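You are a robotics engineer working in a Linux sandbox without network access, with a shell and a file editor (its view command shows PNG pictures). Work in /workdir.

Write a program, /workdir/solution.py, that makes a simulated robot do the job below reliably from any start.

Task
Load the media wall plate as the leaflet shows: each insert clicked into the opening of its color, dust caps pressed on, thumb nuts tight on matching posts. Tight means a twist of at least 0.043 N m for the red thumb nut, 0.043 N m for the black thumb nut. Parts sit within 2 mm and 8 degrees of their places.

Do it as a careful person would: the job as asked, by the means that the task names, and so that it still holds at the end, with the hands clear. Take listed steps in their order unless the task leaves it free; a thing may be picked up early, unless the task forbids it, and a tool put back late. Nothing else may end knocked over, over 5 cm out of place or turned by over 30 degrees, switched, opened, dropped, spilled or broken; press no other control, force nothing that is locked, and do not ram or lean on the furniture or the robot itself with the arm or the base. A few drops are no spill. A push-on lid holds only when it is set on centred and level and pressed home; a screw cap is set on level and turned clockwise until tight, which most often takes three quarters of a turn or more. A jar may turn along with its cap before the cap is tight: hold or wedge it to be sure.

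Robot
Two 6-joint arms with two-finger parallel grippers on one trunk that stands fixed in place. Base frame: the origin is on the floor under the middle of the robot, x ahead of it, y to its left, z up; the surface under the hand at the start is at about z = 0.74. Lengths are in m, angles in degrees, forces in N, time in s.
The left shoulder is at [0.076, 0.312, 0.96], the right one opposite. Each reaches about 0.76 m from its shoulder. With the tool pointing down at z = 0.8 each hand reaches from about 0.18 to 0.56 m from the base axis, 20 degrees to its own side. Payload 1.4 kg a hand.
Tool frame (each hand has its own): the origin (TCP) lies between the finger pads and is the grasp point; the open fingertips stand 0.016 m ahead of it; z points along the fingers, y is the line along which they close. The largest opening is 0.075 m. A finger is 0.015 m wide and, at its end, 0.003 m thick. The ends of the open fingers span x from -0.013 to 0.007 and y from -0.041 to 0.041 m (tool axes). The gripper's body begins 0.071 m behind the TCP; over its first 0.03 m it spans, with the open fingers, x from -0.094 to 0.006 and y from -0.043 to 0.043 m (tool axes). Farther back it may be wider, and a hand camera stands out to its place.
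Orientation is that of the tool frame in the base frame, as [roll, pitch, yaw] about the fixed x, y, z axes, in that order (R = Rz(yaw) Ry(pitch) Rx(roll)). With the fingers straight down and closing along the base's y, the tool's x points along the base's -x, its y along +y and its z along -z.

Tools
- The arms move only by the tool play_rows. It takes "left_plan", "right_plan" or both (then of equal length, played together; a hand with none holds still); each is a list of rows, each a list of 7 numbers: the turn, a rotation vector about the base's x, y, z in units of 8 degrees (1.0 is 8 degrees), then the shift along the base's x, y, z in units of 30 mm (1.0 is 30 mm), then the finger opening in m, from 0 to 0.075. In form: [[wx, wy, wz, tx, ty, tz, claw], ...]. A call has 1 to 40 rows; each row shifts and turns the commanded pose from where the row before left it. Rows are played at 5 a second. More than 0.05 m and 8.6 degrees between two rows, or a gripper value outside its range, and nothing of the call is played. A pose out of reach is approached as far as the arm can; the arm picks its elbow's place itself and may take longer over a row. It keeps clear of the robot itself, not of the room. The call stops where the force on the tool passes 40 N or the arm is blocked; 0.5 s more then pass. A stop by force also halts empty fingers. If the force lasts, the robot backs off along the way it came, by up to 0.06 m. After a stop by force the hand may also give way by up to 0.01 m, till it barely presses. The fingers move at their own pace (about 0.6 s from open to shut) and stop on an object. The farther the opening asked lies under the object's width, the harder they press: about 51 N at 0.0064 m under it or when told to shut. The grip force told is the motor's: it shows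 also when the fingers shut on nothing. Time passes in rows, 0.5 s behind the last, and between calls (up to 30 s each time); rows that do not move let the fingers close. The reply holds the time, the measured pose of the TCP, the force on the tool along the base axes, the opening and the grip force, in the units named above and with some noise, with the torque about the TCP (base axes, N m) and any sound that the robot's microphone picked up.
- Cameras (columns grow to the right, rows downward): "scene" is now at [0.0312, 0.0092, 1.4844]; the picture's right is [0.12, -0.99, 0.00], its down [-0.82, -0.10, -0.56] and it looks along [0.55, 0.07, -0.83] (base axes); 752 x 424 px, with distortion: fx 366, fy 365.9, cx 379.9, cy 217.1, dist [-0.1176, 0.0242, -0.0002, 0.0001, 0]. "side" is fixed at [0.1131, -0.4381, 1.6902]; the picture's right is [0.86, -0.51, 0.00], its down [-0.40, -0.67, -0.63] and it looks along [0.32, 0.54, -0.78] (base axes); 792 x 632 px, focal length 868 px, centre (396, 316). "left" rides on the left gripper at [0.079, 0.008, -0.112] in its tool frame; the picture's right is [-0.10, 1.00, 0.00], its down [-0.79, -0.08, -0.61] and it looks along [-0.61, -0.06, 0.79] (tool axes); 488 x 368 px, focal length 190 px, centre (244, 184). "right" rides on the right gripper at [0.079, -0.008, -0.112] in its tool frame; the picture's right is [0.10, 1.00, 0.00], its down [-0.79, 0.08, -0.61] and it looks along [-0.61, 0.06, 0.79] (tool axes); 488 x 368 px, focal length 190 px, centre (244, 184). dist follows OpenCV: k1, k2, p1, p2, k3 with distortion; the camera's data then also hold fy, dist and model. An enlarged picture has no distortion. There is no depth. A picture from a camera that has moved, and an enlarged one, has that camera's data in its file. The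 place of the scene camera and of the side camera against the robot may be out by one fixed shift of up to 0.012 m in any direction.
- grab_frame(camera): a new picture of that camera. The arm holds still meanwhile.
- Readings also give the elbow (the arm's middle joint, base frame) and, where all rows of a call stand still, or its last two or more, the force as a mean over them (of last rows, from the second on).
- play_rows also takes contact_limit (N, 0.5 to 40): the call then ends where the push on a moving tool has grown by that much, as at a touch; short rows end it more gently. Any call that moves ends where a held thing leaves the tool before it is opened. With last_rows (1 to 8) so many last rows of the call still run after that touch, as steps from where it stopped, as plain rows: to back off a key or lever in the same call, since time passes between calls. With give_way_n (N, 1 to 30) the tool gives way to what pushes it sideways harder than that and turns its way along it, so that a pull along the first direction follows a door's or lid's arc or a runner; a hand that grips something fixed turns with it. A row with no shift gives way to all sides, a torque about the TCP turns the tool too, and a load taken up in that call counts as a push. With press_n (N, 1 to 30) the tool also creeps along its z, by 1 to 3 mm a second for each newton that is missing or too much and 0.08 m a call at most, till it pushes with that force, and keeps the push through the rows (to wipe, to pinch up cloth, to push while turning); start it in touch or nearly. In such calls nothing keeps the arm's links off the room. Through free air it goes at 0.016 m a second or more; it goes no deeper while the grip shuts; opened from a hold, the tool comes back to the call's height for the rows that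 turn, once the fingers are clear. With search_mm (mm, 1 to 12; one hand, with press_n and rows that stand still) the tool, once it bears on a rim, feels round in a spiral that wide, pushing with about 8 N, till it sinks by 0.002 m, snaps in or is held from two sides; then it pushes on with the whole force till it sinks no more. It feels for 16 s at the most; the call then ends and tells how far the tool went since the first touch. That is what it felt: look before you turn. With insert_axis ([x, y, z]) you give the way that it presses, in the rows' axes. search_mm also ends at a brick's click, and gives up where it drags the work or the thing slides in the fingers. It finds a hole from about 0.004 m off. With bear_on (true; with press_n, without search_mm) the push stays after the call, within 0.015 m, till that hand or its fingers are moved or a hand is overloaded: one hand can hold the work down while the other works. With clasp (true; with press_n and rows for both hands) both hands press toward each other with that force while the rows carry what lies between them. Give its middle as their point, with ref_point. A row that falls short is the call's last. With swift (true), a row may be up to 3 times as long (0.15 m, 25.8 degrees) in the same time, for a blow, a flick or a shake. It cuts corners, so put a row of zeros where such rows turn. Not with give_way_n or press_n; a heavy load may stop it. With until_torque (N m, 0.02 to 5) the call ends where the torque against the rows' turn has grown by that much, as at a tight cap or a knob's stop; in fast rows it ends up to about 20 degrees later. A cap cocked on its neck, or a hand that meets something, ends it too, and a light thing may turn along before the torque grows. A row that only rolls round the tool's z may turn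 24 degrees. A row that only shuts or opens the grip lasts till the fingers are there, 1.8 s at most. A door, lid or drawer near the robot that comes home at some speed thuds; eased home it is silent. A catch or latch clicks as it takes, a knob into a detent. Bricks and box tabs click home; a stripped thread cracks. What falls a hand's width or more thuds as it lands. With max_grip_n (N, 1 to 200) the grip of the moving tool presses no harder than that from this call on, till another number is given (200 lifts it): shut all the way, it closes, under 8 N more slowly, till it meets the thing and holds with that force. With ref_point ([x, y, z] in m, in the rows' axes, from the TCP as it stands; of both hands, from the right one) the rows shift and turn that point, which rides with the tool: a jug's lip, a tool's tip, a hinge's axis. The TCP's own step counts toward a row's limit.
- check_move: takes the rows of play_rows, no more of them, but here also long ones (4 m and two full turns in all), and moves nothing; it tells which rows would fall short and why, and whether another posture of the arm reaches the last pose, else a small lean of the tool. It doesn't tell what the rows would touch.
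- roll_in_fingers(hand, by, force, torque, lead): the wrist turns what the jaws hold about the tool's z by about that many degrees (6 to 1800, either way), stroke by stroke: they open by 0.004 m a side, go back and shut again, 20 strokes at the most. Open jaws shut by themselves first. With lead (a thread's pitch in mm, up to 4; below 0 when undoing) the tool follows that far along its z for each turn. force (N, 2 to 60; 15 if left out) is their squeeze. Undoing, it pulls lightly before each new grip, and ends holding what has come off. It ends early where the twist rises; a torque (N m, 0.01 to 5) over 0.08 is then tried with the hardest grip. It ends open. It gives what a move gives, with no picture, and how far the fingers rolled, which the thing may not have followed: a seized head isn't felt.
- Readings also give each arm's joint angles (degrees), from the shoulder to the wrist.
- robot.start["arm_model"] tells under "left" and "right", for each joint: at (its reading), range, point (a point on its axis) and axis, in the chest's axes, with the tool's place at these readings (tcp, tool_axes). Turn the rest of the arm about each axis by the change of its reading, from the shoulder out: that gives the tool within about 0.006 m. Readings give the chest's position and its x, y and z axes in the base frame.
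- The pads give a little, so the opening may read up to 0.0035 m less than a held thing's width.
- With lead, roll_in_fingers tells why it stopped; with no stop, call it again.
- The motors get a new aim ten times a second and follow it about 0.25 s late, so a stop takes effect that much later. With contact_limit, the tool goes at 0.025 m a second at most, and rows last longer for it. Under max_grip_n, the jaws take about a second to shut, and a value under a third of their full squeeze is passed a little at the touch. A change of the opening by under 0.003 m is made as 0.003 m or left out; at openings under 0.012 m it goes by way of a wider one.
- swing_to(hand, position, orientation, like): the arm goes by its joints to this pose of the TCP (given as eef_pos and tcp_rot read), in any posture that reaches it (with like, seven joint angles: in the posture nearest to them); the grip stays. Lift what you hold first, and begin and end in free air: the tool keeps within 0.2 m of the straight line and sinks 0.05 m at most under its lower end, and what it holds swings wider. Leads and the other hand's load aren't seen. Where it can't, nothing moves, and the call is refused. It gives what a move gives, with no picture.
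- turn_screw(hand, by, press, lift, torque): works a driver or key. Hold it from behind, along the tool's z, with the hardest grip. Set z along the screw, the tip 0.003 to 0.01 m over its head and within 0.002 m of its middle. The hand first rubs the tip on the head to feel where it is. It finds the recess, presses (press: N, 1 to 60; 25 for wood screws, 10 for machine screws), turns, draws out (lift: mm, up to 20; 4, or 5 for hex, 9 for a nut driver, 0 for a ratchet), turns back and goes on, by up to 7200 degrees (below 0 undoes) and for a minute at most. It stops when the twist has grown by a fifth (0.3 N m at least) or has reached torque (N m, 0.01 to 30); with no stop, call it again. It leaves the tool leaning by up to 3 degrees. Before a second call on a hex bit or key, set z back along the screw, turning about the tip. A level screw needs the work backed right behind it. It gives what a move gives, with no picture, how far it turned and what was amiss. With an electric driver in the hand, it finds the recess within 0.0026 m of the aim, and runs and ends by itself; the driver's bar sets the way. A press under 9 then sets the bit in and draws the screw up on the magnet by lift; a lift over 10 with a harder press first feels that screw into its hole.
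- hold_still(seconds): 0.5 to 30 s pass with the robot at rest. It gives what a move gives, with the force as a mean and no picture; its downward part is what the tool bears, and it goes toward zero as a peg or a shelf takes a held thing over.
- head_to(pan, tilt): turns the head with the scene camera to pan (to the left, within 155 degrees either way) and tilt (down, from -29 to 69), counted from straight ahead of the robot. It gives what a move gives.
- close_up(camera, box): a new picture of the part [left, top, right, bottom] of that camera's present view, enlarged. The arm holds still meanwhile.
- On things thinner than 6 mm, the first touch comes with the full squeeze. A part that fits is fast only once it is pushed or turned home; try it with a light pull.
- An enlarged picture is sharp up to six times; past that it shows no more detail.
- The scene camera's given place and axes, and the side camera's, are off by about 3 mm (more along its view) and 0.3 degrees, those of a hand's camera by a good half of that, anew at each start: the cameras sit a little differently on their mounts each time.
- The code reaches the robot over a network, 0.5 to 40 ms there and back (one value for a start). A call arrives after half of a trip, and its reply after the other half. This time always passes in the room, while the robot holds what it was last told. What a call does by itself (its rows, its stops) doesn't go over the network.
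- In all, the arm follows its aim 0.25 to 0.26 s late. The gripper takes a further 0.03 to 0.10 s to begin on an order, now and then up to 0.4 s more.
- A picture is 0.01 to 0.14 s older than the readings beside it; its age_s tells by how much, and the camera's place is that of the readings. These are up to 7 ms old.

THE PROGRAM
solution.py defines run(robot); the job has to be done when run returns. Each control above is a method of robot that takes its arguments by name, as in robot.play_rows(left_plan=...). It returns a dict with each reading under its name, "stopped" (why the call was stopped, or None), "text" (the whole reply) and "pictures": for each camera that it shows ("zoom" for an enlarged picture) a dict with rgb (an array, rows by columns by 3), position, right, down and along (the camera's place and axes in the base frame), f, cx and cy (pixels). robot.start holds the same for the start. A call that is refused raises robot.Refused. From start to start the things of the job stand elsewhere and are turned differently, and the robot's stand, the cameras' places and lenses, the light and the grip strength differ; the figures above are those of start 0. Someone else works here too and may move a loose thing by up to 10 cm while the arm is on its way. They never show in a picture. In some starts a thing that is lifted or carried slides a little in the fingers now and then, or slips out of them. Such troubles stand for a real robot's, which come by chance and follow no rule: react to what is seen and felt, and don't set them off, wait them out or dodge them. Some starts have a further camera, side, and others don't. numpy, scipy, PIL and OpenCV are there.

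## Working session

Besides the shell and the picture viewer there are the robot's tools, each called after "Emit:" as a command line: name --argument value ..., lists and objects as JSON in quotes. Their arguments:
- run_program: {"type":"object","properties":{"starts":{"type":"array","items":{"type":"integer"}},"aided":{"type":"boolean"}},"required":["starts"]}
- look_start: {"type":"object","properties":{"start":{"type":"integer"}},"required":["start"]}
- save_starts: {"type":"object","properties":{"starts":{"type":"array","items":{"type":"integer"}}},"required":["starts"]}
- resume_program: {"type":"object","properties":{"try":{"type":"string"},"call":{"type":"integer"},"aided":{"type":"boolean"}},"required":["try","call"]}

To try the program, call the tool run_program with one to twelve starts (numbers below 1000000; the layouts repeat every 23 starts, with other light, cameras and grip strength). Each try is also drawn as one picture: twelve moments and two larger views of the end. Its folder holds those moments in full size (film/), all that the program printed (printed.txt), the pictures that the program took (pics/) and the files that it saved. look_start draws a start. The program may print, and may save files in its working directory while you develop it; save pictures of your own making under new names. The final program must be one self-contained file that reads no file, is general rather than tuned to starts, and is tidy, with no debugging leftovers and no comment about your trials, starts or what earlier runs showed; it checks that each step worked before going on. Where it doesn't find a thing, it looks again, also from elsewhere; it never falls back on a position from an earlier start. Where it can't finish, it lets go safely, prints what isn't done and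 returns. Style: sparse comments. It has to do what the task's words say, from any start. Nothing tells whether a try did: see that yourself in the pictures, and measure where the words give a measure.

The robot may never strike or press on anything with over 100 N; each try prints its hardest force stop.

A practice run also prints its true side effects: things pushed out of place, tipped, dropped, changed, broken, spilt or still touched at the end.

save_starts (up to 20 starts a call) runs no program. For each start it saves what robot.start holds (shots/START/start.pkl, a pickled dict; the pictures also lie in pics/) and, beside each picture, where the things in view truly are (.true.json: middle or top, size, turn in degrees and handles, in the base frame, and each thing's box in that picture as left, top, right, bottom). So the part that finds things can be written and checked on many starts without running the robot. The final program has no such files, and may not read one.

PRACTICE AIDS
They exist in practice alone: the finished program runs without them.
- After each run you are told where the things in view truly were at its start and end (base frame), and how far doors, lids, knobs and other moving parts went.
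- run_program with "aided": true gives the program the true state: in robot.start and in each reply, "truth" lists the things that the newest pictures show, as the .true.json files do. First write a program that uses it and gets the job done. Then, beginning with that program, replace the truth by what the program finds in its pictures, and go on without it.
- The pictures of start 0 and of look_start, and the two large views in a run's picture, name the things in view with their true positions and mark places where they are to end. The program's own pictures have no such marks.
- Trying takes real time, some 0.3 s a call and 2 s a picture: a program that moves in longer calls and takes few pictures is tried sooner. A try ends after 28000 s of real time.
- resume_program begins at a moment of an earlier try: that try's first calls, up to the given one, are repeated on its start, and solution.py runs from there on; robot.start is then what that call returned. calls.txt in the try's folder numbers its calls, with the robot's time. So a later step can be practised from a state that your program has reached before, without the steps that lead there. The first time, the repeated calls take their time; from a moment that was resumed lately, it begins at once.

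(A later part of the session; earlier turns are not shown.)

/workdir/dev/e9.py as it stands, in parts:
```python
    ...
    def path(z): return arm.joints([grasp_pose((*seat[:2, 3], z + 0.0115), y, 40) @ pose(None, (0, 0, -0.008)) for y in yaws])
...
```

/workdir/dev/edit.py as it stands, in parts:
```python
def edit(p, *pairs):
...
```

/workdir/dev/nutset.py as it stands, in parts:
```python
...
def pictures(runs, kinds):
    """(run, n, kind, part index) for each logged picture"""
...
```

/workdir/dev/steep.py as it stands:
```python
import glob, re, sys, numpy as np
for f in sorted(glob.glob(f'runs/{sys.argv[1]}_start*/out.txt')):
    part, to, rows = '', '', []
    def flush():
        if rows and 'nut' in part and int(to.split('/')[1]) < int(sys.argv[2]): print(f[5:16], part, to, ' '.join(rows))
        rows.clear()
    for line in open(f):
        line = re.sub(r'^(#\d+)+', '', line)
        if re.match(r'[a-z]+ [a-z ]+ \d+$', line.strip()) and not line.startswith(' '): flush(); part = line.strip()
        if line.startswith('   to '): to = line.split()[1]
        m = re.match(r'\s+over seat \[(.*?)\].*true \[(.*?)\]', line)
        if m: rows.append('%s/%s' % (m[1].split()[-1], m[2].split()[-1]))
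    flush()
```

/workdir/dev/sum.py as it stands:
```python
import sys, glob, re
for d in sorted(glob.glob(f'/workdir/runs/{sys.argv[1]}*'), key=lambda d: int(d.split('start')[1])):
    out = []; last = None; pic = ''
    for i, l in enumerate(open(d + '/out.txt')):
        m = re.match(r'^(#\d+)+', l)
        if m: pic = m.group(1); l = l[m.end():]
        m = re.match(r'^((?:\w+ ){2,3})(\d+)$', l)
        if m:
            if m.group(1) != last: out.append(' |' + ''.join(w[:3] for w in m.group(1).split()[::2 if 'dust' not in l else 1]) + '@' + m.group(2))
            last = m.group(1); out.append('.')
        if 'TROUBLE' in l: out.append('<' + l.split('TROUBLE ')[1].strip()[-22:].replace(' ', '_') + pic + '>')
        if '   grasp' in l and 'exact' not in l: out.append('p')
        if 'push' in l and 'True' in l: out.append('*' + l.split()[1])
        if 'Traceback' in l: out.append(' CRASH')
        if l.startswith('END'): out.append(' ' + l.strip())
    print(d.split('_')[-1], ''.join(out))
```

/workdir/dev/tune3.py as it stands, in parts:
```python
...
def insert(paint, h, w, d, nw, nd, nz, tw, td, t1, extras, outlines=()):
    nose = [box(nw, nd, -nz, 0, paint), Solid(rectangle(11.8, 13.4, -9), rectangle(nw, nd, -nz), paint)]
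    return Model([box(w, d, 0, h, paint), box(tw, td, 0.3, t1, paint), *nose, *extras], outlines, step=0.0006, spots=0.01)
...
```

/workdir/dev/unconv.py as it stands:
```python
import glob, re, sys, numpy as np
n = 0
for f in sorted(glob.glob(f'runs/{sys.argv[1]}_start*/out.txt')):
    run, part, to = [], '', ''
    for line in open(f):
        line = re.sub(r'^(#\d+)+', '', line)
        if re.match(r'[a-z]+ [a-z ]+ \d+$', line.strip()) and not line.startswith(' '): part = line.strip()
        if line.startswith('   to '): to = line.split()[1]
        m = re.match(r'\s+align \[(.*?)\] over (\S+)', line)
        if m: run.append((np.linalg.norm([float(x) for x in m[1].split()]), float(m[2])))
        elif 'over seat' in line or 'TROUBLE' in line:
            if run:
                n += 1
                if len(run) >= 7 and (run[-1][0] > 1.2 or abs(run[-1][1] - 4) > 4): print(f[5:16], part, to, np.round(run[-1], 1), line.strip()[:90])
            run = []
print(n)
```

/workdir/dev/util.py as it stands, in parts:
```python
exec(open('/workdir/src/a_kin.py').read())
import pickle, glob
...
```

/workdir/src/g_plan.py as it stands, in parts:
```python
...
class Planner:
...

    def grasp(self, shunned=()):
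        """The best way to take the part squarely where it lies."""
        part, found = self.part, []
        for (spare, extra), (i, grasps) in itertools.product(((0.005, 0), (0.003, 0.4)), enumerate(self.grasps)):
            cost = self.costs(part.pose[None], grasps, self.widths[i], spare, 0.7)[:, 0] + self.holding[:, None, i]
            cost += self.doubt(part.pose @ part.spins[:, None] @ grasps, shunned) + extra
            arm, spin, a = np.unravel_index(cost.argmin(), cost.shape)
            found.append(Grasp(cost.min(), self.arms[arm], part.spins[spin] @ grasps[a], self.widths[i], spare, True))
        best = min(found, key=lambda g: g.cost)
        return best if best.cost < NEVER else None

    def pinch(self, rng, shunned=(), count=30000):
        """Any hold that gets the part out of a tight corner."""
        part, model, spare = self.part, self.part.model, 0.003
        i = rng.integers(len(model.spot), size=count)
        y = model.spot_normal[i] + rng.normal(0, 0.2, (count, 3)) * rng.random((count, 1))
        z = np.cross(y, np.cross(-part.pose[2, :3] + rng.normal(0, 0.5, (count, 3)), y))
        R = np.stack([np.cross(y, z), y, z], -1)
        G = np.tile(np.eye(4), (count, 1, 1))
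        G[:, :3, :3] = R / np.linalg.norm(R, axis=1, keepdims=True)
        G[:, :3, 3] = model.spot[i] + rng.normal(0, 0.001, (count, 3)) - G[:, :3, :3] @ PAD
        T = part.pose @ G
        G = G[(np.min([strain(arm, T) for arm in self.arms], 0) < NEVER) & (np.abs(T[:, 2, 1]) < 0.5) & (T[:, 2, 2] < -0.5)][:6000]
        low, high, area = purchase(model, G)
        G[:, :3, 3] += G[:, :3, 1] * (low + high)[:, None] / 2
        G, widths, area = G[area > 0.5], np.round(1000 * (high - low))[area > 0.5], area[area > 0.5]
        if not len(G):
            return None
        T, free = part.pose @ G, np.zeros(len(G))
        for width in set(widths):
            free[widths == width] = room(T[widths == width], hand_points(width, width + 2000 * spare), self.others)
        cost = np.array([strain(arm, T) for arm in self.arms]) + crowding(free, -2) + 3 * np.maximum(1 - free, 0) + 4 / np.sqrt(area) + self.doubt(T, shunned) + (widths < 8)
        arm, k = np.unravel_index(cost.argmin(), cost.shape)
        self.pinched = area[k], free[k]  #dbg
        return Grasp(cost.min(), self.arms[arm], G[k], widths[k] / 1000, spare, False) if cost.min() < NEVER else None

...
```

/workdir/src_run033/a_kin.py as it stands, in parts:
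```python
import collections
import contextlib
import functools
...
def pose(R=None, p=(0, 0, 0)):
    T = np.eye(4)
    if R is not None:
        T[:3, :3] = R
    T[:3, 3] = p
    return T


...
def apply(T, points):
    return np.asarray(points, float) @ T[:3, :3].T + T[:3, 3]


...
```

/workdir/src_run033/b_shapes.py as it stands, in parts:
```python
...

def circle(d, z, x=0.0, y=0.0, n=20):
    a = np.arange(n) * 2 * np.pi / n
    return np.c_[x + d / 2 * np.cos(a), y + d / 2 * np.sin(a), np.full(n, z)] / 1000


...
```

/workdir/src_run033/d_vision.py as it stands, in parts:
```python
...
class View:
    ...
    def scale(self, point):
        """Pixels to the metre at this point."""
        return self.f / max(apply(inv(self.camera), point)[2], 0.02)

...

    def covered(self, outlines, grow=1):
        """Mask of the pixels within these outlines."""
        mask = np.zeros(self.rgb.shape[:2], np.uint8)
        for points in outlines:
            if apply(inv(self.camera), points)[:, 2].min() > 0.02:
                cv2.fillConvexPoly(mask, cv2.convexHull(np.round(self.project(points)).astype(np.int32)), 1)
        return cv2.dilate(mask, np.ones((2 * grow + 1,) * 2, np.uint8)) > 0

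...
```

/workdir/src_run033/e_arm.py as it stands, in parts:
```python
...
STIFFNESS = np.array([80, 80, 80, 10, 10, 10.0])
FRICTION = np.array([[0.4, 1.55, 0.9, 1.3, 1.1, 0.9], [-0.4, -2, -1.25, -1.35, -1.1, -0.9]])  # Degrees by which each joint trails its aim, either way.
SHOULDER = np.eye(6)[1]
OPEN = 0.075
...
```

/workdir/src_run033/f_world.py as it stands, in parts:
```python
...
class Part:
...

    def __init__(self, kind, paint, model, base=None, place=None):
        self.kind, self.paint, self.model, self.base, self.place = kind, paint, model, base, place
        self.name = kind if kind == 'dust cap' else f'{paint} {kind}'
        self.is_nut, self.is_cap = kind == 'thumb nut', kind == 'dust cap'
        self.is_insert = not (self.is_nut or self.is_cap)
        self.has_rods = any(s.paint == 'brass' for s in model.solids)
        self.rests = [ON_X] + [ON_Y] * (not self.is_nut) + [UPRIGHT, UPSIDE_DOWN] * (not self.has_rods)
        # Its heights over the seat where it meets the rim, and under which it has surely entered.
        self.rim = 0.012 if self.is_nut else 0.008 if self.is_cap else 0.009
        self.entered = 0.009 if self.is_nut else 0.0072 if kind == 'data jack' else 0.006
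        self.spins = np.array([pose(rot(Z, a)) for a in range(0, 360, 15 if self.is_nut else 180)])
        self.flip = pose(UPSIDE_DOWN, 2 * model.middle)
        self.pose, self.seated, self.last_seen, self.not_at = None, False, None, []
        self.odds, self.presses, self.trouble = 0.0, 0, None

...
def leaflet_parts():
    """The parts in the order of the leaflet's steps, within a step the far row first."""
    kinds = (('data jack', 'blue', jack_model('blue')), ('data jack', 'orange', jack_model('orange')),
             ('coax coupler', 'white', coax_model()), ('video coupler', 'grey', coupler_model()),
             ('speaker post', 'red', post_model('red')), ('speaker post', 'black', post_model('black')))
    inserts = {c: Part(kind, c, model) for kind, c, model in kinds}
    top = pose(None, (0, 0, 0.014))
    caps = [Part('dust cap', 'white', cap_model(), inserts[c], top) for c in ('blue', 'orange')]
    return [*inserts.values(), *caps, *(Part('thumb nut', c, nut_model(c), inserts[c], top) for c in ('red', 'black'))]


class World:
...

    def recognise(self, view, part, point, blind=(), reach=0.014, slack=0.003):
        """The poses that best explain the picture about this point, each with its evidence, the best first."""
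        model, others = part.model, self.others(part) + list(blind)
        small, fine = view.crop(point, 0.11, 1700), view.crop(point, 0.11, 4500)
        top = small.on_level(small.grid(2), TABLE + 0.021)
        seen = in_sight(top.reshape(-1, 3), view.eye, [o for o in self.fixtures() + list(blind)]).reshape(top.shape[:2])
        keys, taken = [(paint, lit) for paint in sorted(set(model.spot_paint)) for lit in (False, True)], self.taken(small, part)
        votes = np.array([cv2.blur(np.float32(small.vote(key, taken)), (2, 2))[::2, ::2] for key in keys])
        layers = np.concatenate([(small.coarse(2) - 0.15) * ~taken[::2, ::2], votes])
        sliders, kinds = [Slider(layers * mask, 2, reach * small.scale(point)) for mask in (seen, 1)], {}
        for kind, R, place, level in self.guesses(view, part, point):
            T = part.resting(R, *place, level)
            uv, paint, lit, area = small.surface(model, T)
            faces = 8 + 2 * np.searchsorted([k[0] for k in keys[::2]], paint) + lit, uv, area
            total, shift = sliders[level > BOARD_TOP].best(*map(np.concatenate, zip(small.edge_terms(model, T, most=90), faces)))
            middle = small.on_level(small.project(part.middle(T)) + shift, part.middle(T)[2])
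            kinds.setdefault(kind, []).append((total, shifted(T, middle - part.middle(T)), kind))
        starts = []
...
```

View /workdir/start0/pics/000_scene.png

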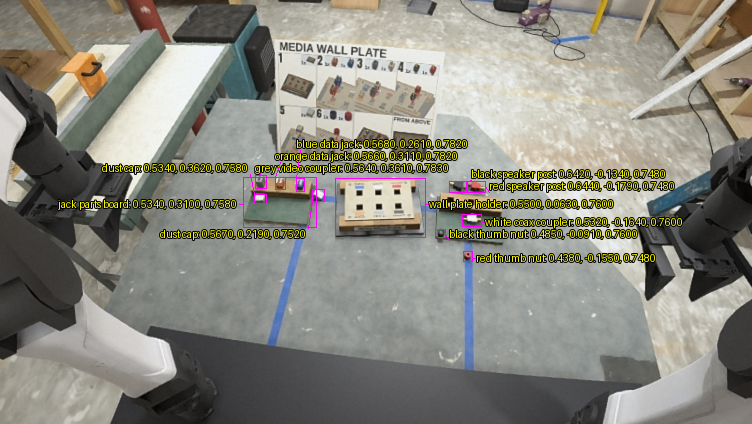

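```bash
cd /workdir && grep -n "\.kind" dev/dbg.py dev/sum.py | head -3; awk 'length > 150 {print FILENAME": "FNR": "$0}' solution.py; cat > /tmp/e.py <<'EOF'
import sys; sys.path.insert(0, 'dev')
from edit import edit
edit('src/a_kin.py', ("import collections\n", '''"""Loads the media wall plate: the six inserts, then the dust caps, then the thumb nuts.

Models of the things are fitted to the cameras' pictures. Each part is looked at from close by, taken (and set down for a
new grip if it lies badly), brought over its place by the hand's camera, and pressed till it clicks or turned till tight.
"""
import collections
'''))
edit('src/b_shapes.py', ("""def circle(d, z, x=0.0, y=0.0, n=20):
    a = np.arange(n) * 2 * np.pi / n
    return np.c_[x + d / 2 * np.cos(a), y + d / 2 * np.sin(a), np.full(n, z)] / 1000
""", """def circle(d, z):
    a = np.arange(20) * 2 * np.pi / 20
    return np.c_[d / 2 * np.cos(a), d / 2 * np.sin(a), np.full(len(a), z)] / 1000
"""))
edit('src/d_vision.py', ("def covered(self, outlines, grow=1):", "def covered(self, outlines):"), ("np.ones((2 * grow + 1,) * 2, np.uint8)) > 0", "np.ones((3, 3), np.uint8)) > 0"))
edit('src/f_world.py', ("self.kind, self.paint, self.model, self.base, self.place = kind, paint, model, base, place", "self.paint, self.model, self.base, self.place = paint, model, base, None if base is None else pose(None, (0, 0, 0.014))"),
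("def __init__(self, kind, paint, model, base=None, place=None):", "def __init__(self, kind, paint, model, base=None):"),
("""    top = pose(None, (0, 0, 0.014))
""", ""), ("inserts[c], top) for c in ('blue'", "inserts[c]) for c in ('blue'"), ("inserts[c], top) for c in ('red'", "inserts[c]) for c in ('red'"),
("blind=(), reach=0.014, slack=0.003):", "blind=(), slack=0.003):"), ("2, reach * small.scale(point))", "2, 0.014 * small.scale(point))"))
edit('src/e_arm.py', ("FRICTION = np.array([[0.4, 1.55, 0.9, 1.3, 1.1, 0.9], [-0.4, -2, -1.25, -1.35, -1.1, -0.9]])  # Degrees by which each joint trails its aim, either way.",
"# Degrees by which each joint trails its aim, either way.\nFRICTION = np.array([[0.4, 1.55, 0.9, 1.3, 1.1, 0.9], [-0.4, -2, -1.25, -1.35, -1.1, -0.9]])"))
edit('src/g_plan.py', ("def pinch(self, rng, shunned=(), count=30000):", "def pinch(self, rng, shunned):"), ("part, model, spare = self.part, self.part.model, 0.003", "part, model, spare, count = self.part, self.part.model, 0.003, 30000"),
("def grasp(self, shunned=()):", "def grasp(self, shunned):"),
(" + 3 * np.maximum(1 - free, 0) + 4 / np.sqrt(area)", " + 3 * np.maximum(1 - free, 0)\n        cost += 4 / np.sqrt(area)"))
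EOF
python3 /tmp/e.py; grep -n "for i in range(6)\|0.03 \* np.eye" src/e_arm.py | head -2; ./mk.sh final; python3 dev/unused.py; awk 'length > 145 {print FNR": "$0}' solution.py
```

```text
solution.py: 699: FRICTION = np.array([[0.4, 1.55, 0.9, 1.3, 1.1, 0.9], [-0.4, -2, -1.25, -1.35, -1.1, -0.9]])  # Degrees by which each joint trails its aim, either way.
solution.py: 1084:         marks += [apply(p.pose, s.points) for p in self.parts if p not in (part, base) and p.pose is not None for s in p.model.solids if s.paint in akin]
solution.py: 1335:         cost = np.array([strain(arm, T) for arm in self.arms]) + crowding(free, -2) + 3 * np.maximum(1 - free, 0) + 4 / np.sqrt(area) + self.doubt(T, shunned) + (widths < 8)
158:                step = np.linalg.solve((J * free).T @ (J * free) + 0.03 * np.eye(6), (J * free).T @ error)
built
unused local edges_seen eye
longest line 153 over 150: 1
492:             self.maps[paint, lit] = np.max([likeness(gain * rgb, paint, lit) for gain in (1, 1.5, 2.2, 3.2)[:1 + self.shaded * (2 + lit)]], axis=0)
1089:         marks += [apply(p.pose, s.points) for p in self.parts if p not in (part, base) and p.pose is not None for s in p.model.solids if s.paint in akin]
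1157:         starts += [(T, False, None) for T in known if np.linalg.norm(fine.project(part.middle(T)) - fine.project(point)) < 0.02 * fine.scale(point)]
1555:         hideouts += [apply(world.holder, p) for p in ((-0.06, 0.1, -0.03), (0.06, 0.1, -0.03), (0.125, 0, -0.03), (-0.125, 0, -0.03), (0, 0, 0.01))]
1556:         kin = [p.middle() for p in world.parts if p.pose is not None and (p.is_nut or p.has_rods) == (part.is_nut or part.has_rods) and not p.seated]
```

```bash
cd /workdir && cat > /tmp/e.py <<'EOF'
import sys; sys.path.insert(0, 'dev')
from edit import edit
edit('src/f_world.py', ("""        marks += [apply(p.pose, s.points) for p in self.parts if p not in (part, base) and p.pose is not None for s in p.model.solids if s.paint in akin]
""", """        marks += [apply(p.pose, s.points) for p in self.parts if p not in (part, base) and p.pose is not None
                  for s in p.model.solids if s.paint in akin]
"""))
EOF
python3 /tmp/e.py; ./mk.sh 'CAP=5000'; rm -rf src_run034; cp -r src src_run034; df -h /workdir | tail -1
```

```text
built
/dev/vda        252G   16G   66G  20% /
```

Emit:
run_program --starts '[77,78,79,80,81,82,83,84,85,86,87,88]' --aided true

```text
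start 77: the program ran to its end; ended at 2051 s after 1384 calls; force stops 0; side effects: none; picture: runs/034_start77/film.png
truly, at the start (base frame, m): wall plate holder middle [0.561, 0.074, 0.76], turned -78.0 degrees; grey video coupler middle [0.572, 0.354, 0.783], turned -100.0 degrees; orange data jack middle [0.563, 0.304, 0.782], turned -100.0 degrees; blue data jack middle [0.555, 0.255, 0.782], turned -100.0 degrees; black speaker post middle [0.572, -0.11, 0.778], turned -90.0 degrees; white coax coupler middle [0.534, -0.163, 0.76], turned 61.0 degrees; red speaker post middle [0.524, -0.118, 0.76], turned -58.0 degrees; dust cap middle [0.488, 0.364, 0.758], turned -13.0 degrees; dust cap middle [0.499, 0.241, 0.758], turned 3.0 degrees; red thumb nut middle [0.446, -0.122, 0.748], turned 29.0 degrees; black thumb nut middle [0.51, -0.19, 0.76], turned -90.0 degrees; jack parts board middle [0.532, 0.31, 0.758], turned -100.0 degrees
truly, at the end (base frame, m): wall plate holder middle [0.561, 0.074, 0.76], turned -78.0 degrees; grey video coupler middle [0.54, 0.07, 0.788], turned -77.0 degrees; orange data jack middle [0.531, 0.115, 0.786], turned -79.0 degrees; blue data jack middle [0.572, 0.124, 0.787], turned -77.0 degrees; black speaker post middle [0.55, 0.025, 0.783], turned -78.0 degrees; white coax coupler middle [0.581, 0.079, 0.783], turned 103.0 degrees; red speaker post middle [0.591, 0.034, 0.783], turned -79.0 degrees; dust cap middle [0.531, 0.115, 0.8], turned -78.0 degrees; dust cap middle [0.572, 0.124, 0.8], turned 102.0 degrees; red thumb nut middle [0.591, 0.034, 0.802], turned -131.0 degrees; black thumb nut middle [0.55, 0.025, 0.802], turned -63.0 degrees; jack parts board middle [0.531, 0.31, 0.758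], turned -99.0 degrees
The wall plate is loaded.

start 78: the program ran to its end; ended at 2100 s after 1428 calls; force stops 0; side effects: none; picture: runs/034_start78/film.png
truly, at the start (base frame, m): wall plate holder middle [0.548, 0.135, 0.76], turned -82.0 degrees; grey video coupler middle [0.572, 0.4, 0.783], turned -90.0 degrees; orange data jack middle [0.572, 0.35, 0.782], turned -90.0 degrees; blue data jack middle [0.572, 0.3, 0.782], turned -90.0 degrees; black speaker post middle [0.489, -0.091, 0.76], turned 148.0 degrees; white coax coupler middle [0.625, -0.117, 0.75], turned -17.0 degrees; red speaker post middle [0.621, -0.218, 0.75], turned -49.0 degrees; dust cap middle [0.484, 0.408, 0.758], turned -143.0 degrees; dust cap middle [0.461, 0.297, 0.749], turned -107.0 degrees; red thumb nut middle [0.503, -0.041, 0.76], turned 80.0 degrees; black thumb nut middle [0.51, -0.14, 0.76], turned -90.0 degrees; jack parts board middle [0.54, 0.35, 0.758], turned -90.0 degrees; post parts board middle [0.54, -0.11, 0.758], turned -90.0 degrees
truly, at the end (base frame, m): wall plate holder middle [0.547, 0.135, 0.76], turned -82.0 degrees; grey video coupler middle [0.527, 0.132, 0.788], turned -81.0 degrees; orange data jack middle [0.52, 0.177, 0.786], turned -82.0 degrees; blue data jack middle [0.562, 0.183, 0.786], turned -82.0 degrees; black speaker post middle [0.533, 0.086, 0.783], turned -82.0 degrees; white coax coupler middle [0.568, 0.138, 0.783], turned -81.0 degrees; red speaker post middle [0.575, 0.092, 0.783], turned -82.0 degrees; dust cap middle [0.52, 0.177, 0.8], turned 98.0 degrees; dust cap middle [0.562, 0.183, 0.8], turned 96.0 degrees; red thumb nut middle [0.575, 0.092, 0.802], turned 103.0 degrees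; black thumb nut middle [0.533, 0.086, 0.802], turned -67.0 degrees; jack parts board middle [0.539, 0.349, 0.758], turned -90.0 degrees
The wall plate is loaded.

start 79: the program ran to its end; ended at 2156 s after 1440 calls; force stops 0; side effects: none; picture: runs/034_start79/film.png
truly, at the start (base frame, m): wall plate holder middle [0.552, 0.029, 0.76], turned -94.0 degrees; grey video coupler middle [0.548, 0.303, 0.783], turned -83.0 degrees; orange data jack middle [0.554, 0.253, 0.782], turned -83.0 degrees; blue data jack middle [0.559, 0.203, 0.782], turned -83.0 degrees; black speaker post middle [0.592, -0.107, 0.75], turned 72.0 degrees; white coax coupler middle [0.505, -0.189, 0.76], turned -171.0 degrees; red speaker post middle [0.504, -0.134, 0.76], turned 118.0 degrees; dust cap middle [0.475, 0.148, 0.749], turned -64.0 degrees; dust cap middle [0.496, 0.3, 0.758], turned 111.0 degrees; red thumb nut middle [0.471, -0.193, 0.748], turned -99.0 degrees; black thumb nut middle [0.51, -0.24, 0.76], turned -90.0 degrees; post parts board middle [0.54, -0.21, 0.758], turned -90.0 degrees; jack parts board middle [0.522, 0.249, 0.758], turned -83.0 degrees
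truly, at the end (base frame, m): wall plate holder middle [0.554, 0.033, 0.76], turned -94.0 degrees; grey video coupler middle [0.533, 0.035, 0.788], turned -95.0 degrees; orange data jack middle [0.536, 0.081, 0.786], turned -94.0 degrees; blue data jack middle [0.578, 0.078, 0.787], turned -96.0 degrees; black speaker post middle [0.53, -0.011, 0.783], turned -95.0 degrees; white coax coupler middle [0.575, 0.032, 0.783], turned 86.0 degrees; red speaker post middle [0.572, -0.014, 0.783], turned -95.0 degrees; dust cap middle [0.578, 0.078, 0.8], turned 87.0 degrees; dust cap middle [0.536, 0.081, 0.8], turned 88.0 degrees; red thumb nut middle [0.572, -0.014, 0.802], turned -74.0 degrees; black thumb nut middle [0.53, -0.011, 0.802], turned -60.0 degrees
The wall plate is loaded.

start 80: the program ran to its end; ended at 2199 s after 1463 calls; force stops 0; side effects: none; picture: runs/034_start80/film.png
truly, at the start (base frame, m): wall plate holder middle [0.563, -0.065, 0.76], turned -93.0 degrees; grey video coupler middle [0.567, 0.195, 0.783], turned -92.0 degrees; orange data jack middle [0.565, 0.145, 0.782], turned -92.0 degrees; blue data jack middle [0.563, 0.095, 0.782], turned -92.0 degrees; black speaker post middle [0.503, -0.31, 0.76], turned 145.0 degrees; white coax coupler middle [0.526, -0.233, 0.76], turned 83.0 degrees; red speaker post middle [0.539, -0.311, 0.76], turned 75.0 degrees; dust cap middle [0.501, 0.125, 0.758], turned 157.0 degrees; dust cap middle [0.485, 0.221, 0.758], turned -83.0 degrees; red thumb nut middle [0.588, -0.222, 0.748], turned -119.0 degrees; black thumb nut middle [0.452, -0.275, 0.747], turned 32.0 degrees; post parts board middle [0.54, -0.31, 0.758], turned -90.0 degrees; jack parts board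 middle [0.533, 0.146, 0.758], turned -92.0 degrees
truly, at the end (base frame, m): wall plate holder middle [0.563, -0.065, 0.76], turned -93.0 degrees; grey video coupler middle [0.542, -0.064, 0.788], turned -93.0 degrees; orange data jack middle [0.545, -0.018, 0.786], turned -94.0 degrees; blue data jack middle [0.587, -0.021, 0.786], turned -94.0 degrees; black speaker post middle [0.539, -0.11, 0.783], turned -94.0 degrees; white coax coupler middle [0.584, -0.067, 0.783], turned -95.0 degrees; red speaker post middle [0.581, -0.113, 0.783], turned 87.0 degrees; dust cap middle [0.545, -0.018, 0.8], turned 86.0 degrees; dust cap middle [0.587, -0.021, 0.8], turned -94.0 degrees; red thumb nut middle [0.581, -0.113, 0.802], turned 74.0 degrees; black thumb nut middle [0.539, -0.11, 0.802], turned 5.0 degrees; post parts board middle [0.541, -0.31, 0.758], turned -90.0 degrees
The wall plate is loaded.

start 81: the program ran to its end; ended at 2573 s after 1909 calls; force stops 0; side effects: none; picture: runs/034_start81/film.png
truly, at the start (base frame, m): wall plate holder middle [0.561, 0.028, 0.76], turned -88.0 degrees; grey video coupler middle [0.534, 0.329, 0.783], turned -68.0 degrees; orange data jack middle [0.552, 0.283, 0.782], turned -68.0 degrees; blue data jack middle [0.571, 0.236, 0.782], turned -68.0 degrees; black speaker post middle [0.527, -0.142, 0.76], turned -28.0 degrees; white coax coupler middle [0.611, -0.221, 0.748], turned -93.0 degrees; red speaker post middle [0.453, -0.139, 0.75], turned -174.0 degrees; dust cap middle [0.478, 0.329, 0.758], turned 175.0 degrees; dust cap middle [0.52, 0.202, 0.758], turned -175.0 degrees; red thumb nut middle [0.461, -0.218, 0.747], turned -104.0 degrees; black thumb nut middle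 [0.608, -0.293, 0.748], turned -112.0 degrees; jack parts board middle [0.523, 0.271, 0.758], turned -68.0 degrees
truly, at the end (base frame, m): wall plate holder middle [0.561, 0.028, 0.76], turned -89.0 degrees; grey video coupler middle [0.54, 0.028, 0.788], turned -89.0 degrees; orange data jack middle [0.539, 0.074, 0.786], turned -88.0 degrees; blue data jack middle [0.581, 0.075, 0.786], turned -89.0 degrees; black speaker post middle [0.541, -0.018, 0.783], turned -89.0 degrees; white coax coupler middle [0.582, 0.029, 0.783], turned 92.0 degrees; red speaker post middle [0.583, -0.017, 0.783], turned -89.0 degrees; dust cap middle [0.539, 0.074, 0.8], turned 92.0 degrees; dust cap middle [0.581, 0.075, 0.8], turned -89.0 degrees; red thumb nut middle [0.583, -0.017, 0.802], turned 40.0 degrees; black thumb nut middle [0.541, -0.018, 0.802], turned -68.0 degrees; jack parts board middle [0.523, 0.27, 0.758], turned -68.0 degrees
The wall plate is loaded.

start 82: the program ran to its end; ended at 2634 s after 1902 calls; force stops 0; side effects: none; picture: runs/034_start82/film.png
truly, at the start (base frame, m): wall plate holder middle [0.552, 0.033, 0.76], turned -100.0 degrees; grey video coupler middle [0.568, 0.344, 0.783], turned -73.0 degrees; orange data jack middle [0.583, 0.296, 0.782], turned -73.0 degrees; blue data jack middle [0.598, 0.249, 0.782], turned -73.0 degrees; black speaker post middle [0.532, -0.184, 0.76], turned 54.0 degrees; white coax coupler middle [0.572, -0.21, 0.779], turned -90.0 degrees; red speaker post middle [0.572, -0.26, 0.778], turned -90.0 degrees; dust cap middle [0.467, 0.261, 0.746], turned -56.0 degrees; dust cap middle [0.522, 0.312, 0.758], turned 8.0 degrees; red thumb nut middle [0.537, -0.141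, 0.76], turned 6.0 degrees; black thumb nut middle [0.502, -0.099, 0.748], turned -106.0 degrees; jack parts board middle [0.553, 0.287, 0.758], turned -73.0 degrees; post parts board middle [0.54, -0.21, 0.758], turned -90.0 degrees
truly, at the end (base frame, m): wall plate holder middle [0.552, 0.033, 0.76], turned -100.0 degrees; grey video coupler middle [0.532, 0.037, 0.788], turned -100.0 degrees; orange data jack middle [0.54, 0.082, 0.786], turned -101.0 degrees; blue data jack middle [0.581, 0.074, 0.786], turned -101.0 degrees; black speaker post middle [0.523, -0.009, 0.783], turned -100.0 degrees; white coax coupler middle [0.573, 0.029, 0.783], turned -101.0 degrees; red speaker post middle [0.565, -0.016, 0.783], turned -102.0 degrees; dust cap middle [0.581, 0.074, 0.8], turned 80.0 degrees; dust cap middle [0.54, 0.082, 0.8], turned 80.0 degrees; red thumb nut middle [0.565, -0.016, 0.802], turned 27.0 degrees; black thumb nut middle [0.523, -0.009, 0.802], turned 161.0 degrees
The wall plate is loaded.

start 83: the program ran to its end; ended at 2109 s after 1402 calls; force stops 0; side effects: none; picture: runs/034_start83/film.png
truly, at the start (base frame, m): wall plate holder middle [0.544, -0.08, 0.76], turned -86.0 degrees; grey video coupler middle [0.564, 0.232, 0.783], turned -81.0 degrees; orange data jack middle [0.572, 0.183, 0.782], turned -81.0 degrees; blue data jack middle [0.58, 0.134, 0.782], turned -81.0 degrees; black speaker post middle [0.533, -0.25, 0.76], turned 57.0 degrees; white coax coupler middle [0.619, -0.327, 0.75], turned -31.0 degrees; red speaker post middle [0.572, -0.36, 0.778], turned -90.0 degrees; dust cap middle [0.471, 0.17, 0.753], turned 63.0 degrees; dust cap middle [0.47, 0.076, 0.746],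 turned 56.0 degrees; red thumb nut middle [0.52, -0.289, 0.76], turned 76.0 degrees; black thumb nut middle [0.51, -0.34, 0.76], turned -90.0 degrees; jack parts board middle [0.541, 0.178, 0.758], turned -81.0 degrees; post parts board middle [0.54, -0.31, 0.758], turned -90.0 degrees
truly, at the end (base frame, m): wall plate holder middle [0.544, -0.08, 0.76], turned -86.0 degrees; grey video coupler middle [0.523, -0.081, 0.788], turned 92.0 degrees; orange data jack middle [0.52, -0.036, 0.786], turned -87.0 degrees; blue data jack middle [0.562, -0.033, 0.786], turned -87.0 degrees; black speaker post middle [0.526, -0.127, 0.783], turned 94.0 degrees; white coax coupler middle [0.565, -0.079, 0.783], turned -87.0 degrees; red speaker post middle [0.568, -0.125, 0.783], turned -87.0 degrees; dust cap middle [0.52, -0.036, 0.8], turned 92.0 degrees; dust cap middle [0.562, -0.033, 0.8], turned 93.0 degrees; red thumb nut middle [0.568, -0.125, 0.802], turned 99.0 degrees; black thumb nut middle [0.526, -0.127, 0.802], turned -63.0 degrees; post parts board middle [0.537, -0.31, 0.758], turned -90.0 degrees
The wall plate is loaded.

start 84: the program ran to its end; ended at 2675 s after 1841 calls; force stops 0; side effects: none; picture: runs/034_start84/film.png
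truly, at the start (base frame, m): wall plate holder middle [0.54, 0.02, 0.76], turned -90.0 degrees; grey video coupler middle [0.572, 0.3, 0.783], turned -90.0 degrees; orange data jack middle [0.572, 0.25, 0.782], turned -90.0 degrees; blue data jack middle [0.572, 0.2, 0.782], turned -90.0 degrees; black speaker post middle [0.545, -0.1, 0.75], turned 113.0 degrees; white coax coupler middle [0.649, -0.206, 0.748], turned 42.0 degrees; red speaker post middle [0.572, -0.26, 0.778], turned -90.0 degrees; dust cap middle [0.469, 0.338, 0.749], turned 180.0 degrees; dust cap middle [0.46, 0.258, 0.749], turned -129.0 degrees; red thumb nut middle [0.472, -0.22, 0.748], turned -47.0 degrees; black thumb nut middle [0.51, -0.24, 0.76], turned -90.0 degrees; jack parts board middle [0.54, 0.25, 0.758], turned -90.0 degrees; post parts board middle [0.54, -0.21, 0.758], turned -90.0 degrees
truly, at the end (base frame, m): wall plate holder middle [0.54, 0.02, 0.76], turned -90.0 degrees; grey video coupler middle [0.519, 0.02, 0.788], turned -89.0 degrees; orange data jack middle [0.519, 0.066, 0.787], turned -90.0 degrees; blue data jack middle [0.561, 0.066, 0.786], turned -89.0 degrees; black speaker post middle [0.519, -0.026, 0.783], turned -89.0 degrees; white coax coupler middle [0.561, 0.02, 0.783], turned -89.0 degrees; red speaker post middle [0.561, -0.026, 0.783], turned -91.0 degrees; dust cap middle [0.561, 0.066, 0.8], turned 93.0 degrees; dust cap middle [0.519, 0.066, 0.8], turned -90.0 degrees; red thumb nut middle [0.561, -0.026, 0.802], turned -18.0 degrees; black thumb nut middle [0.519, -0.026, 0.802], turned -141.0 degrees
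The wall plate is loaded.

start 85: the program ran to its end; ended at 2568 s after 1816 calls; force stops 0; side effects: none; picture: runs/034_start85/film.png
truly, at the start (base frame, m): wall plate holder middle [0.591, -0.002, 0.76], turned -87.0 degrees; grey video coupler middle [0.569, 0.307, 0.783], turned -88.0 degrees; orange data jack middle [0.571, 0.257, 0.782], turned -88.0 degrees; blue data jack middle [0.573, 0.207, 0.782], turned -88.0 degrees; black speaker post middle [0.513, -0.141, 0.76], turned 154.0 degrees; white coax coupler middle [0.572, -0.21, 0.779], turned -90.0 degrees; red speaker post middle [0.532, -0.219, 0.76], turned 71.0 degrees; dust cap middle [0.483, 0.364, 0.746], turned 88.0 degrees; dust cap middle [0.641, 0.285, 0.746], turned -110.0 degrees; red thumb nut middle [0.611, -0.16, 0.747], turned 44.0 degrees; black thumb nut middle [0.487, -0.217, 0.76], turned -109.0 degrees; jack parts board middle [0.539, 0.256, 0.758], turned -88.0 degrees
truly, at the end (base frame, m): wall plate holder middle [0.591, -0.003, 0.76], turned -87.0 degrees; grey video coupler middle [0.57, -0.004, 0.788], turned -88.0 degrees; orange data jack middle [0.567, 0.042, 0.787], turned -87.0 degrees; blue data jack middle [0.609, 0.044, 0.787], turned -88.0 degrees; black speaker post middle [0.572, -0.05, 0.783], turned 92.0 degrees; white coax coupler middle [0.612, -0.002, 0.783], turned -89.0 degrees; red speaker post middle [0.614, -0.048, 0.783], turned 92.0 degrees; dust cap middle [0.567, 0.042, 0.8], turned -87.0 degrees; dust cap middle [0.609, 0.045, 0.801], turned 92.0 degrees; red thumb nut middle [0.614, -0.048, 0.802], turned 130.0 degrees; black thumb nut middle [0.572, -0.05, 0.802], turned -83.0 degrees
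The wall plate is loaded.

start 86: the program ran to its end; ended at 2090 s after 1435 calls; force stops 0; side effects: none; picture: runs/034_start86/film.png
truly, at the start (base frame, m): wall plate holder middle [0.541, -0.036, 0.76], turned -86.0 degrees; grey video coupler middle [0.572, 0.249, 0.783], turned -92.0 degrees; orange data jack middle [0.57, 0.199, 0.782], turned -92.0 degrees; blue data jack middle [0.568, 0.149, 0.782], turned -92.0 degrees; black speaker post middle [0.499, -0.192, 0.76], turned -12.0 degrees; white coax coupler middle [0.625, -0.263, 0.748], turned -88.0 degrees; red speaker post middle [0.572, -0.31, 0.778], turned -90.0 degrees; dust cap middle [0.486, 0.297, 0.749], turned -136.0 degrees; dust cap middle [0.512, 0.234, 0.758], turned -149.0 degrees; red thumb nut middle [0.461, -0.272, 0.747], turned -90.0 degrees; black thumb nut middle [0.51, -0.29, 0.76], turned -90.0 degrees; jack parts board middle [0.538, 0.201, 0.758], turned -92.0 degrees; post parts board middle [0.54, -0.26, 0.758], turned -90.0 degrees
truly, at the end (base frame, m): wall plate holder middle [0.541, -0.037, 0.76], turned -86.0 degrees; grey video coupler middle [0.52, -0.038, 0.788], turned -86.0 degrees; orange data jack middle [0.517, 0.008, 0.786], turned -86.0 degrees; blue data jack middle [0.559, 0.011, 0.786], turned -86.0 degrees; black speaker post middle [0.523, -0.084, 0.783], turned -85.0 degrees; white coax coupler middle [0.562, -0.035, 0.783], turned -86.0 degrees; red speaker post middle [0.565, -0.081, 0.783], turned -86.0 degrees; dust cap middle [0.559, 0.011, 0.8], turned 96.0 degrees; dust cap middle [0.517, 0.008, 0.8], turned -85.0 degrees; red thumb nut middle [0.565, -0.081, 0.802], turned 116.0 degrees; black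 thumb nut middle [0.523, -0.084, 0.802], turned -39.0 degrees
The wall plate is loaded.

start 87: the program ran to its end; ended at 2062 s after 1382 calls; force stops 0; side effects: none; picture: runs/034_start87/film.png
truly, at the start (base frame, m): wall plate holder middle [0.578, 0.013, 0.76], turned -93.0 degrees; grey video coupler middle [0.572, 0.3, 0.783], turned -90.0 degrees; orange data jack middle [0.572, 0.25, 0.782], turned -90.0 degrees; blue data jack middle [0.572, 0.2, 0.782], turned -90.0 degrees; black speaker post middle [0.534, -0.14, 0.76], turned -2.0 degrees; white coax coupler middle [0.572, -0.21, 0.779], turned -90.0 degrees; red speaker post middle [0.494, -0.132, 0.76], turned 107.0 degrees; dust cap middle [0.528, 0.337, 0.754], turned 145.0 degrees; dust cap middle [0.458, 0.208, 0.749], turned 62.0 degrees; red thumb nut middle [0.509, -0.21, 0.76], turned -124.0 degrees; black thumb nut middle [0.61, -0.198, 0.748], turned -146.0 degrees; jack parts board middle [0.54, 0.25, 0.758], turned -90.0 degrees; post parts board middle [0.54, -0.21, 0.758], turned -90.0 degrees
truly, at the end (base frame, m): wall plate holder middle [0.578, 0.013, 0.76], turned -93.0 degrees; grey video coupler middle [0.557, 0.014, 0.788], turned -93.0 degrees; orange data jack middle [0.559, 0.06, 0.786], turned -93.0 degrees; blue data jack middle [0.601, 0.058, 0.786], turned -93.0 degrees; black speaker post middle [0.554, -0.032, 0.783], turned -92.0 degrees; white coax coupler middle [0.599, 0.012, 0.783], turned -92.0 degrees; red speaker post middle [0.596, -0.034, 0.783], turned -93.0 degrees; dust cap middle [0.559, 0.06, 0.8], turned 87.0 degrees; dust cap middle [0.601, 0.058, 0.8], turned 87.0 degrees; red thumb nut middle [0.596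, -0.034, 0.802], turned -110.0 degrees; black thumb nut middle [0.554, -0.032, 0.802], turned -155.0 degrees
The wall plate is loaded.

start 88: the program ran to its end; ended at 1878 s after 1226 calls; force stops 0; side effects: none; picture: runs/034_start88/film.png
truly, at the start (base frame, m): wall plate holder middle [0.552, 0.077, 0.76], turned -97.0 degrees; grey video coupler middle [0.583, 0.347, 0.783], turned -92.0 degrees; orange data jack middle [0.582, 0.297, 0.782], turned -92.0 degrees; blue data jack middle [0.58, 0.247, 0.782], turned -92.0 degrees; black speaker post middle [0.465, -0.174, 0.752], turned -178.0 degrees; white coax coupler middle [0.572, -0.16, 0.779], turned -90.0 degrees; red speaker post middle [0.572, -0.21, 0.778], turned -90.0 degrees; dust cap middle [0.472, 0.33, 0.746], turned 0.0 degrees; dust cap middle [0.501, 0.256, 0.758], turned 145.0 degrees; red thumb nut middle [0.528, -0.106, 0.76], turned 103.0 degrees; black thumb nut middle [0.51, -0.19, 0.76], turned -90.0 degrees; jack parts board middle [0.55, 0.298, 0.758], turned -92.0 degrees
truly, at the end (base frame, m): wall plate holder middle [0.551, 0.077, 0.76], turned -97.0 degrees; grey video coupler middle [0.531, 0.079, 0.788], turned -97.0 degrees; orange data jack middle [0.536, 0.125, 0.786], turned -98.0 degrees; blue data jack middle [0.578, 0.12, 0.787], turned -98.0 degrees; black speaker post middle [0.525, 0.034, 0.783], turned -97.0 degrees; white coax coupler middle [0.572, 0.074, 0.783], turned -96.0 degrees; red speaker post middle [0.567, 0.029, 0.783], turned -97.0 degrees; dust cap middle [0.578, 0.12, 0.8], turned -98.0 degrees; dust cap middle [0.536, 0.125, 0.8], turned 83.0 degrees; red thumb nut middle [0.567, 0.029, 0.802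], turned 138.0 degrees; black thumb nut middle [0.525, 0.034, 0.802], turned -55.0 degrees
The wall plate is loaded.
```

```bash
cd /workdir && python3 dev/sum.py 034 | cut -c1-220; grep -h "TROUBLE\|RECOVERY" runs/034_start*/out.txt | sed 's/^\(#[0-9]*\)*//' | cut -c1-140 | sort | uniq -c; python3 dev/unconv.py 034; python3 dev/steep.py 034 15
```

```text
start77  |blujac@82.*23 |orajac@170.*23 |whicou@249....*23 |grecou@469.*26 |redpos@544...*14 |blapos@700.*20 |duscap@798..*17.*23 |rednut@1018... |blanut@1567.. END real 2791 cpu 187
start78  |blujac@85.*20 |orajac@169.*26 |whicou@241....*20 |grecou@538.*26 |redpos@628...*20 |blapos@788...*23 |duscap@986..*20.*20 |rednut@1182.. |blanut@1640.. END real 2949 cpu 200
start79  |blujac@86.*23 |orajac@175.*26 |whicou@254...*17 |grecou@442.*26 |redpos@512...*20 |blapos@739...*23 |duscap@958...*20.*23 |rednut@1221.. |blanut@1687.. END real 2951 cpu 198
start80  |blujac@87..*20 |orajac@222.*20 |whicou@323..*23 |grecou@504.*26 |redpos@596...*23 |blapos@775...*20 |duscap@949.*23.*23 |rednut@1142.p.. |blanut@1666.. END real 3103 cpu 202
start81  |blujac@92.*26 |orajac@200.*23 |whicou@290...*29 |grecou@550.*26 |redpos@612.<it_did_not_go_in#158>..*17 |blapos@1201...*23 |duscap@1403.*17.*20 |rednut@1550.<not_where_it_should_be#261>.. |blanut@2068... END re
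start82  |blujac@85.*26 |orajac@175.*17 |whicou@246..*20 |grecou@390.*26 |redpos@453.*26 |blapos@562...*23 |duscap@739...<it_did_not_go_in#196>..*20.*26 |rednut@1510.<not_where_it_should_be#253>.. |blanut@2113... END rea
start83  |blujac@84.*20 |orajac@179.*17 |whicou@267...*17 |grecou@475..*23 |redpos@618.*20 |blapos@740...*20 |duscap@916...*20.*23 |rednut@1204.. |blanut@1663.. END real 2948 cpu 192
start84  |blujac@84.*17 |orajac@172.*26 |whicou@266....*23 |grecou@507.*26 |redpos@599.*20 |blapos@712...*23 |duscap@891..*17..*17 |rednut@1127.. |blanut@1602.<not_where_it_should_be#252>.<not_where_it_should_be#254>.<no
start85  |blujac@89.*20 |orajac@172.*26 |whicou@274..*26 |grecou@412.*26 |redpos@516...*23 |blapos@699...*20 |duscap@873...*20...*17 |rednut@1334.p<the_fingers_missed_it#217>.p.. |blanut@1950...<the_arm_fell_short#279>..
start86  |blujac@82.*20 |orajac@178.*23 |whicou@271...*26 |grecou@468.*23 |redpos@567.*23 |blapos@688...*20 |duscap@869..*23.*29 |rednut@1108.. |blanut@1632.. END real 2972 cpu 195
start87  |blujac@82.*26 |orajac@169.*20 |whicou@258..*26 |grecou@398.*26 |redpos@472...*20 |blapos@634...*20 |duscap@834..*20.*23 |rednut@1026.. |blanut@1485.<not_where_it_should_be#207>.. END real 2888 cpu 195
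start88  |blujac@89.*29 |orajac@170.*20 |whicou@241. |grecou@332.*26 |redpos@418..*26 |blapos@577....*23 |duscap@816.*20.*26 |rednut@968.. |blanut@1424.. END real 2596 cpu 192
      2    TROUBLE it did not go in 
      9    TROUBLE it is not where it should be 
      1    TROUBLE the arm fell short 
      1    TROUBLE the fingers missed it 
034_start80 black thumb nut 1666 27/59/0 [ 2.8 -0.2] over seat [ 0.2 -0.1  1.3  2.2  0.5  6.8] [-2.5 -1.   2.4] true [ 0.4 -0.2  6.1] tilt 0
186
034_start81 red thumb nut 1574 151/-37/0 5.2/6.1 5.4/6.1
034_start82 black thumb nut 2164 -85/-35/-1 9.5/11.1 5.2/6.1
034_start84 black thumb nut 1602 150/-39/-1 11.1/12.1 11.4/12.1 12.1/12.1 11.9/12.1 12.6/12.1 12.7/12.1
034_start84 black thumb nut 2179 150/-43/0 9.6/13.1 2.5/6.1
034_start86 red thumb nut 1108 -86/-39/0 10.8/12.1 10.3/11.1 10.4/11.1 6./6.1
```

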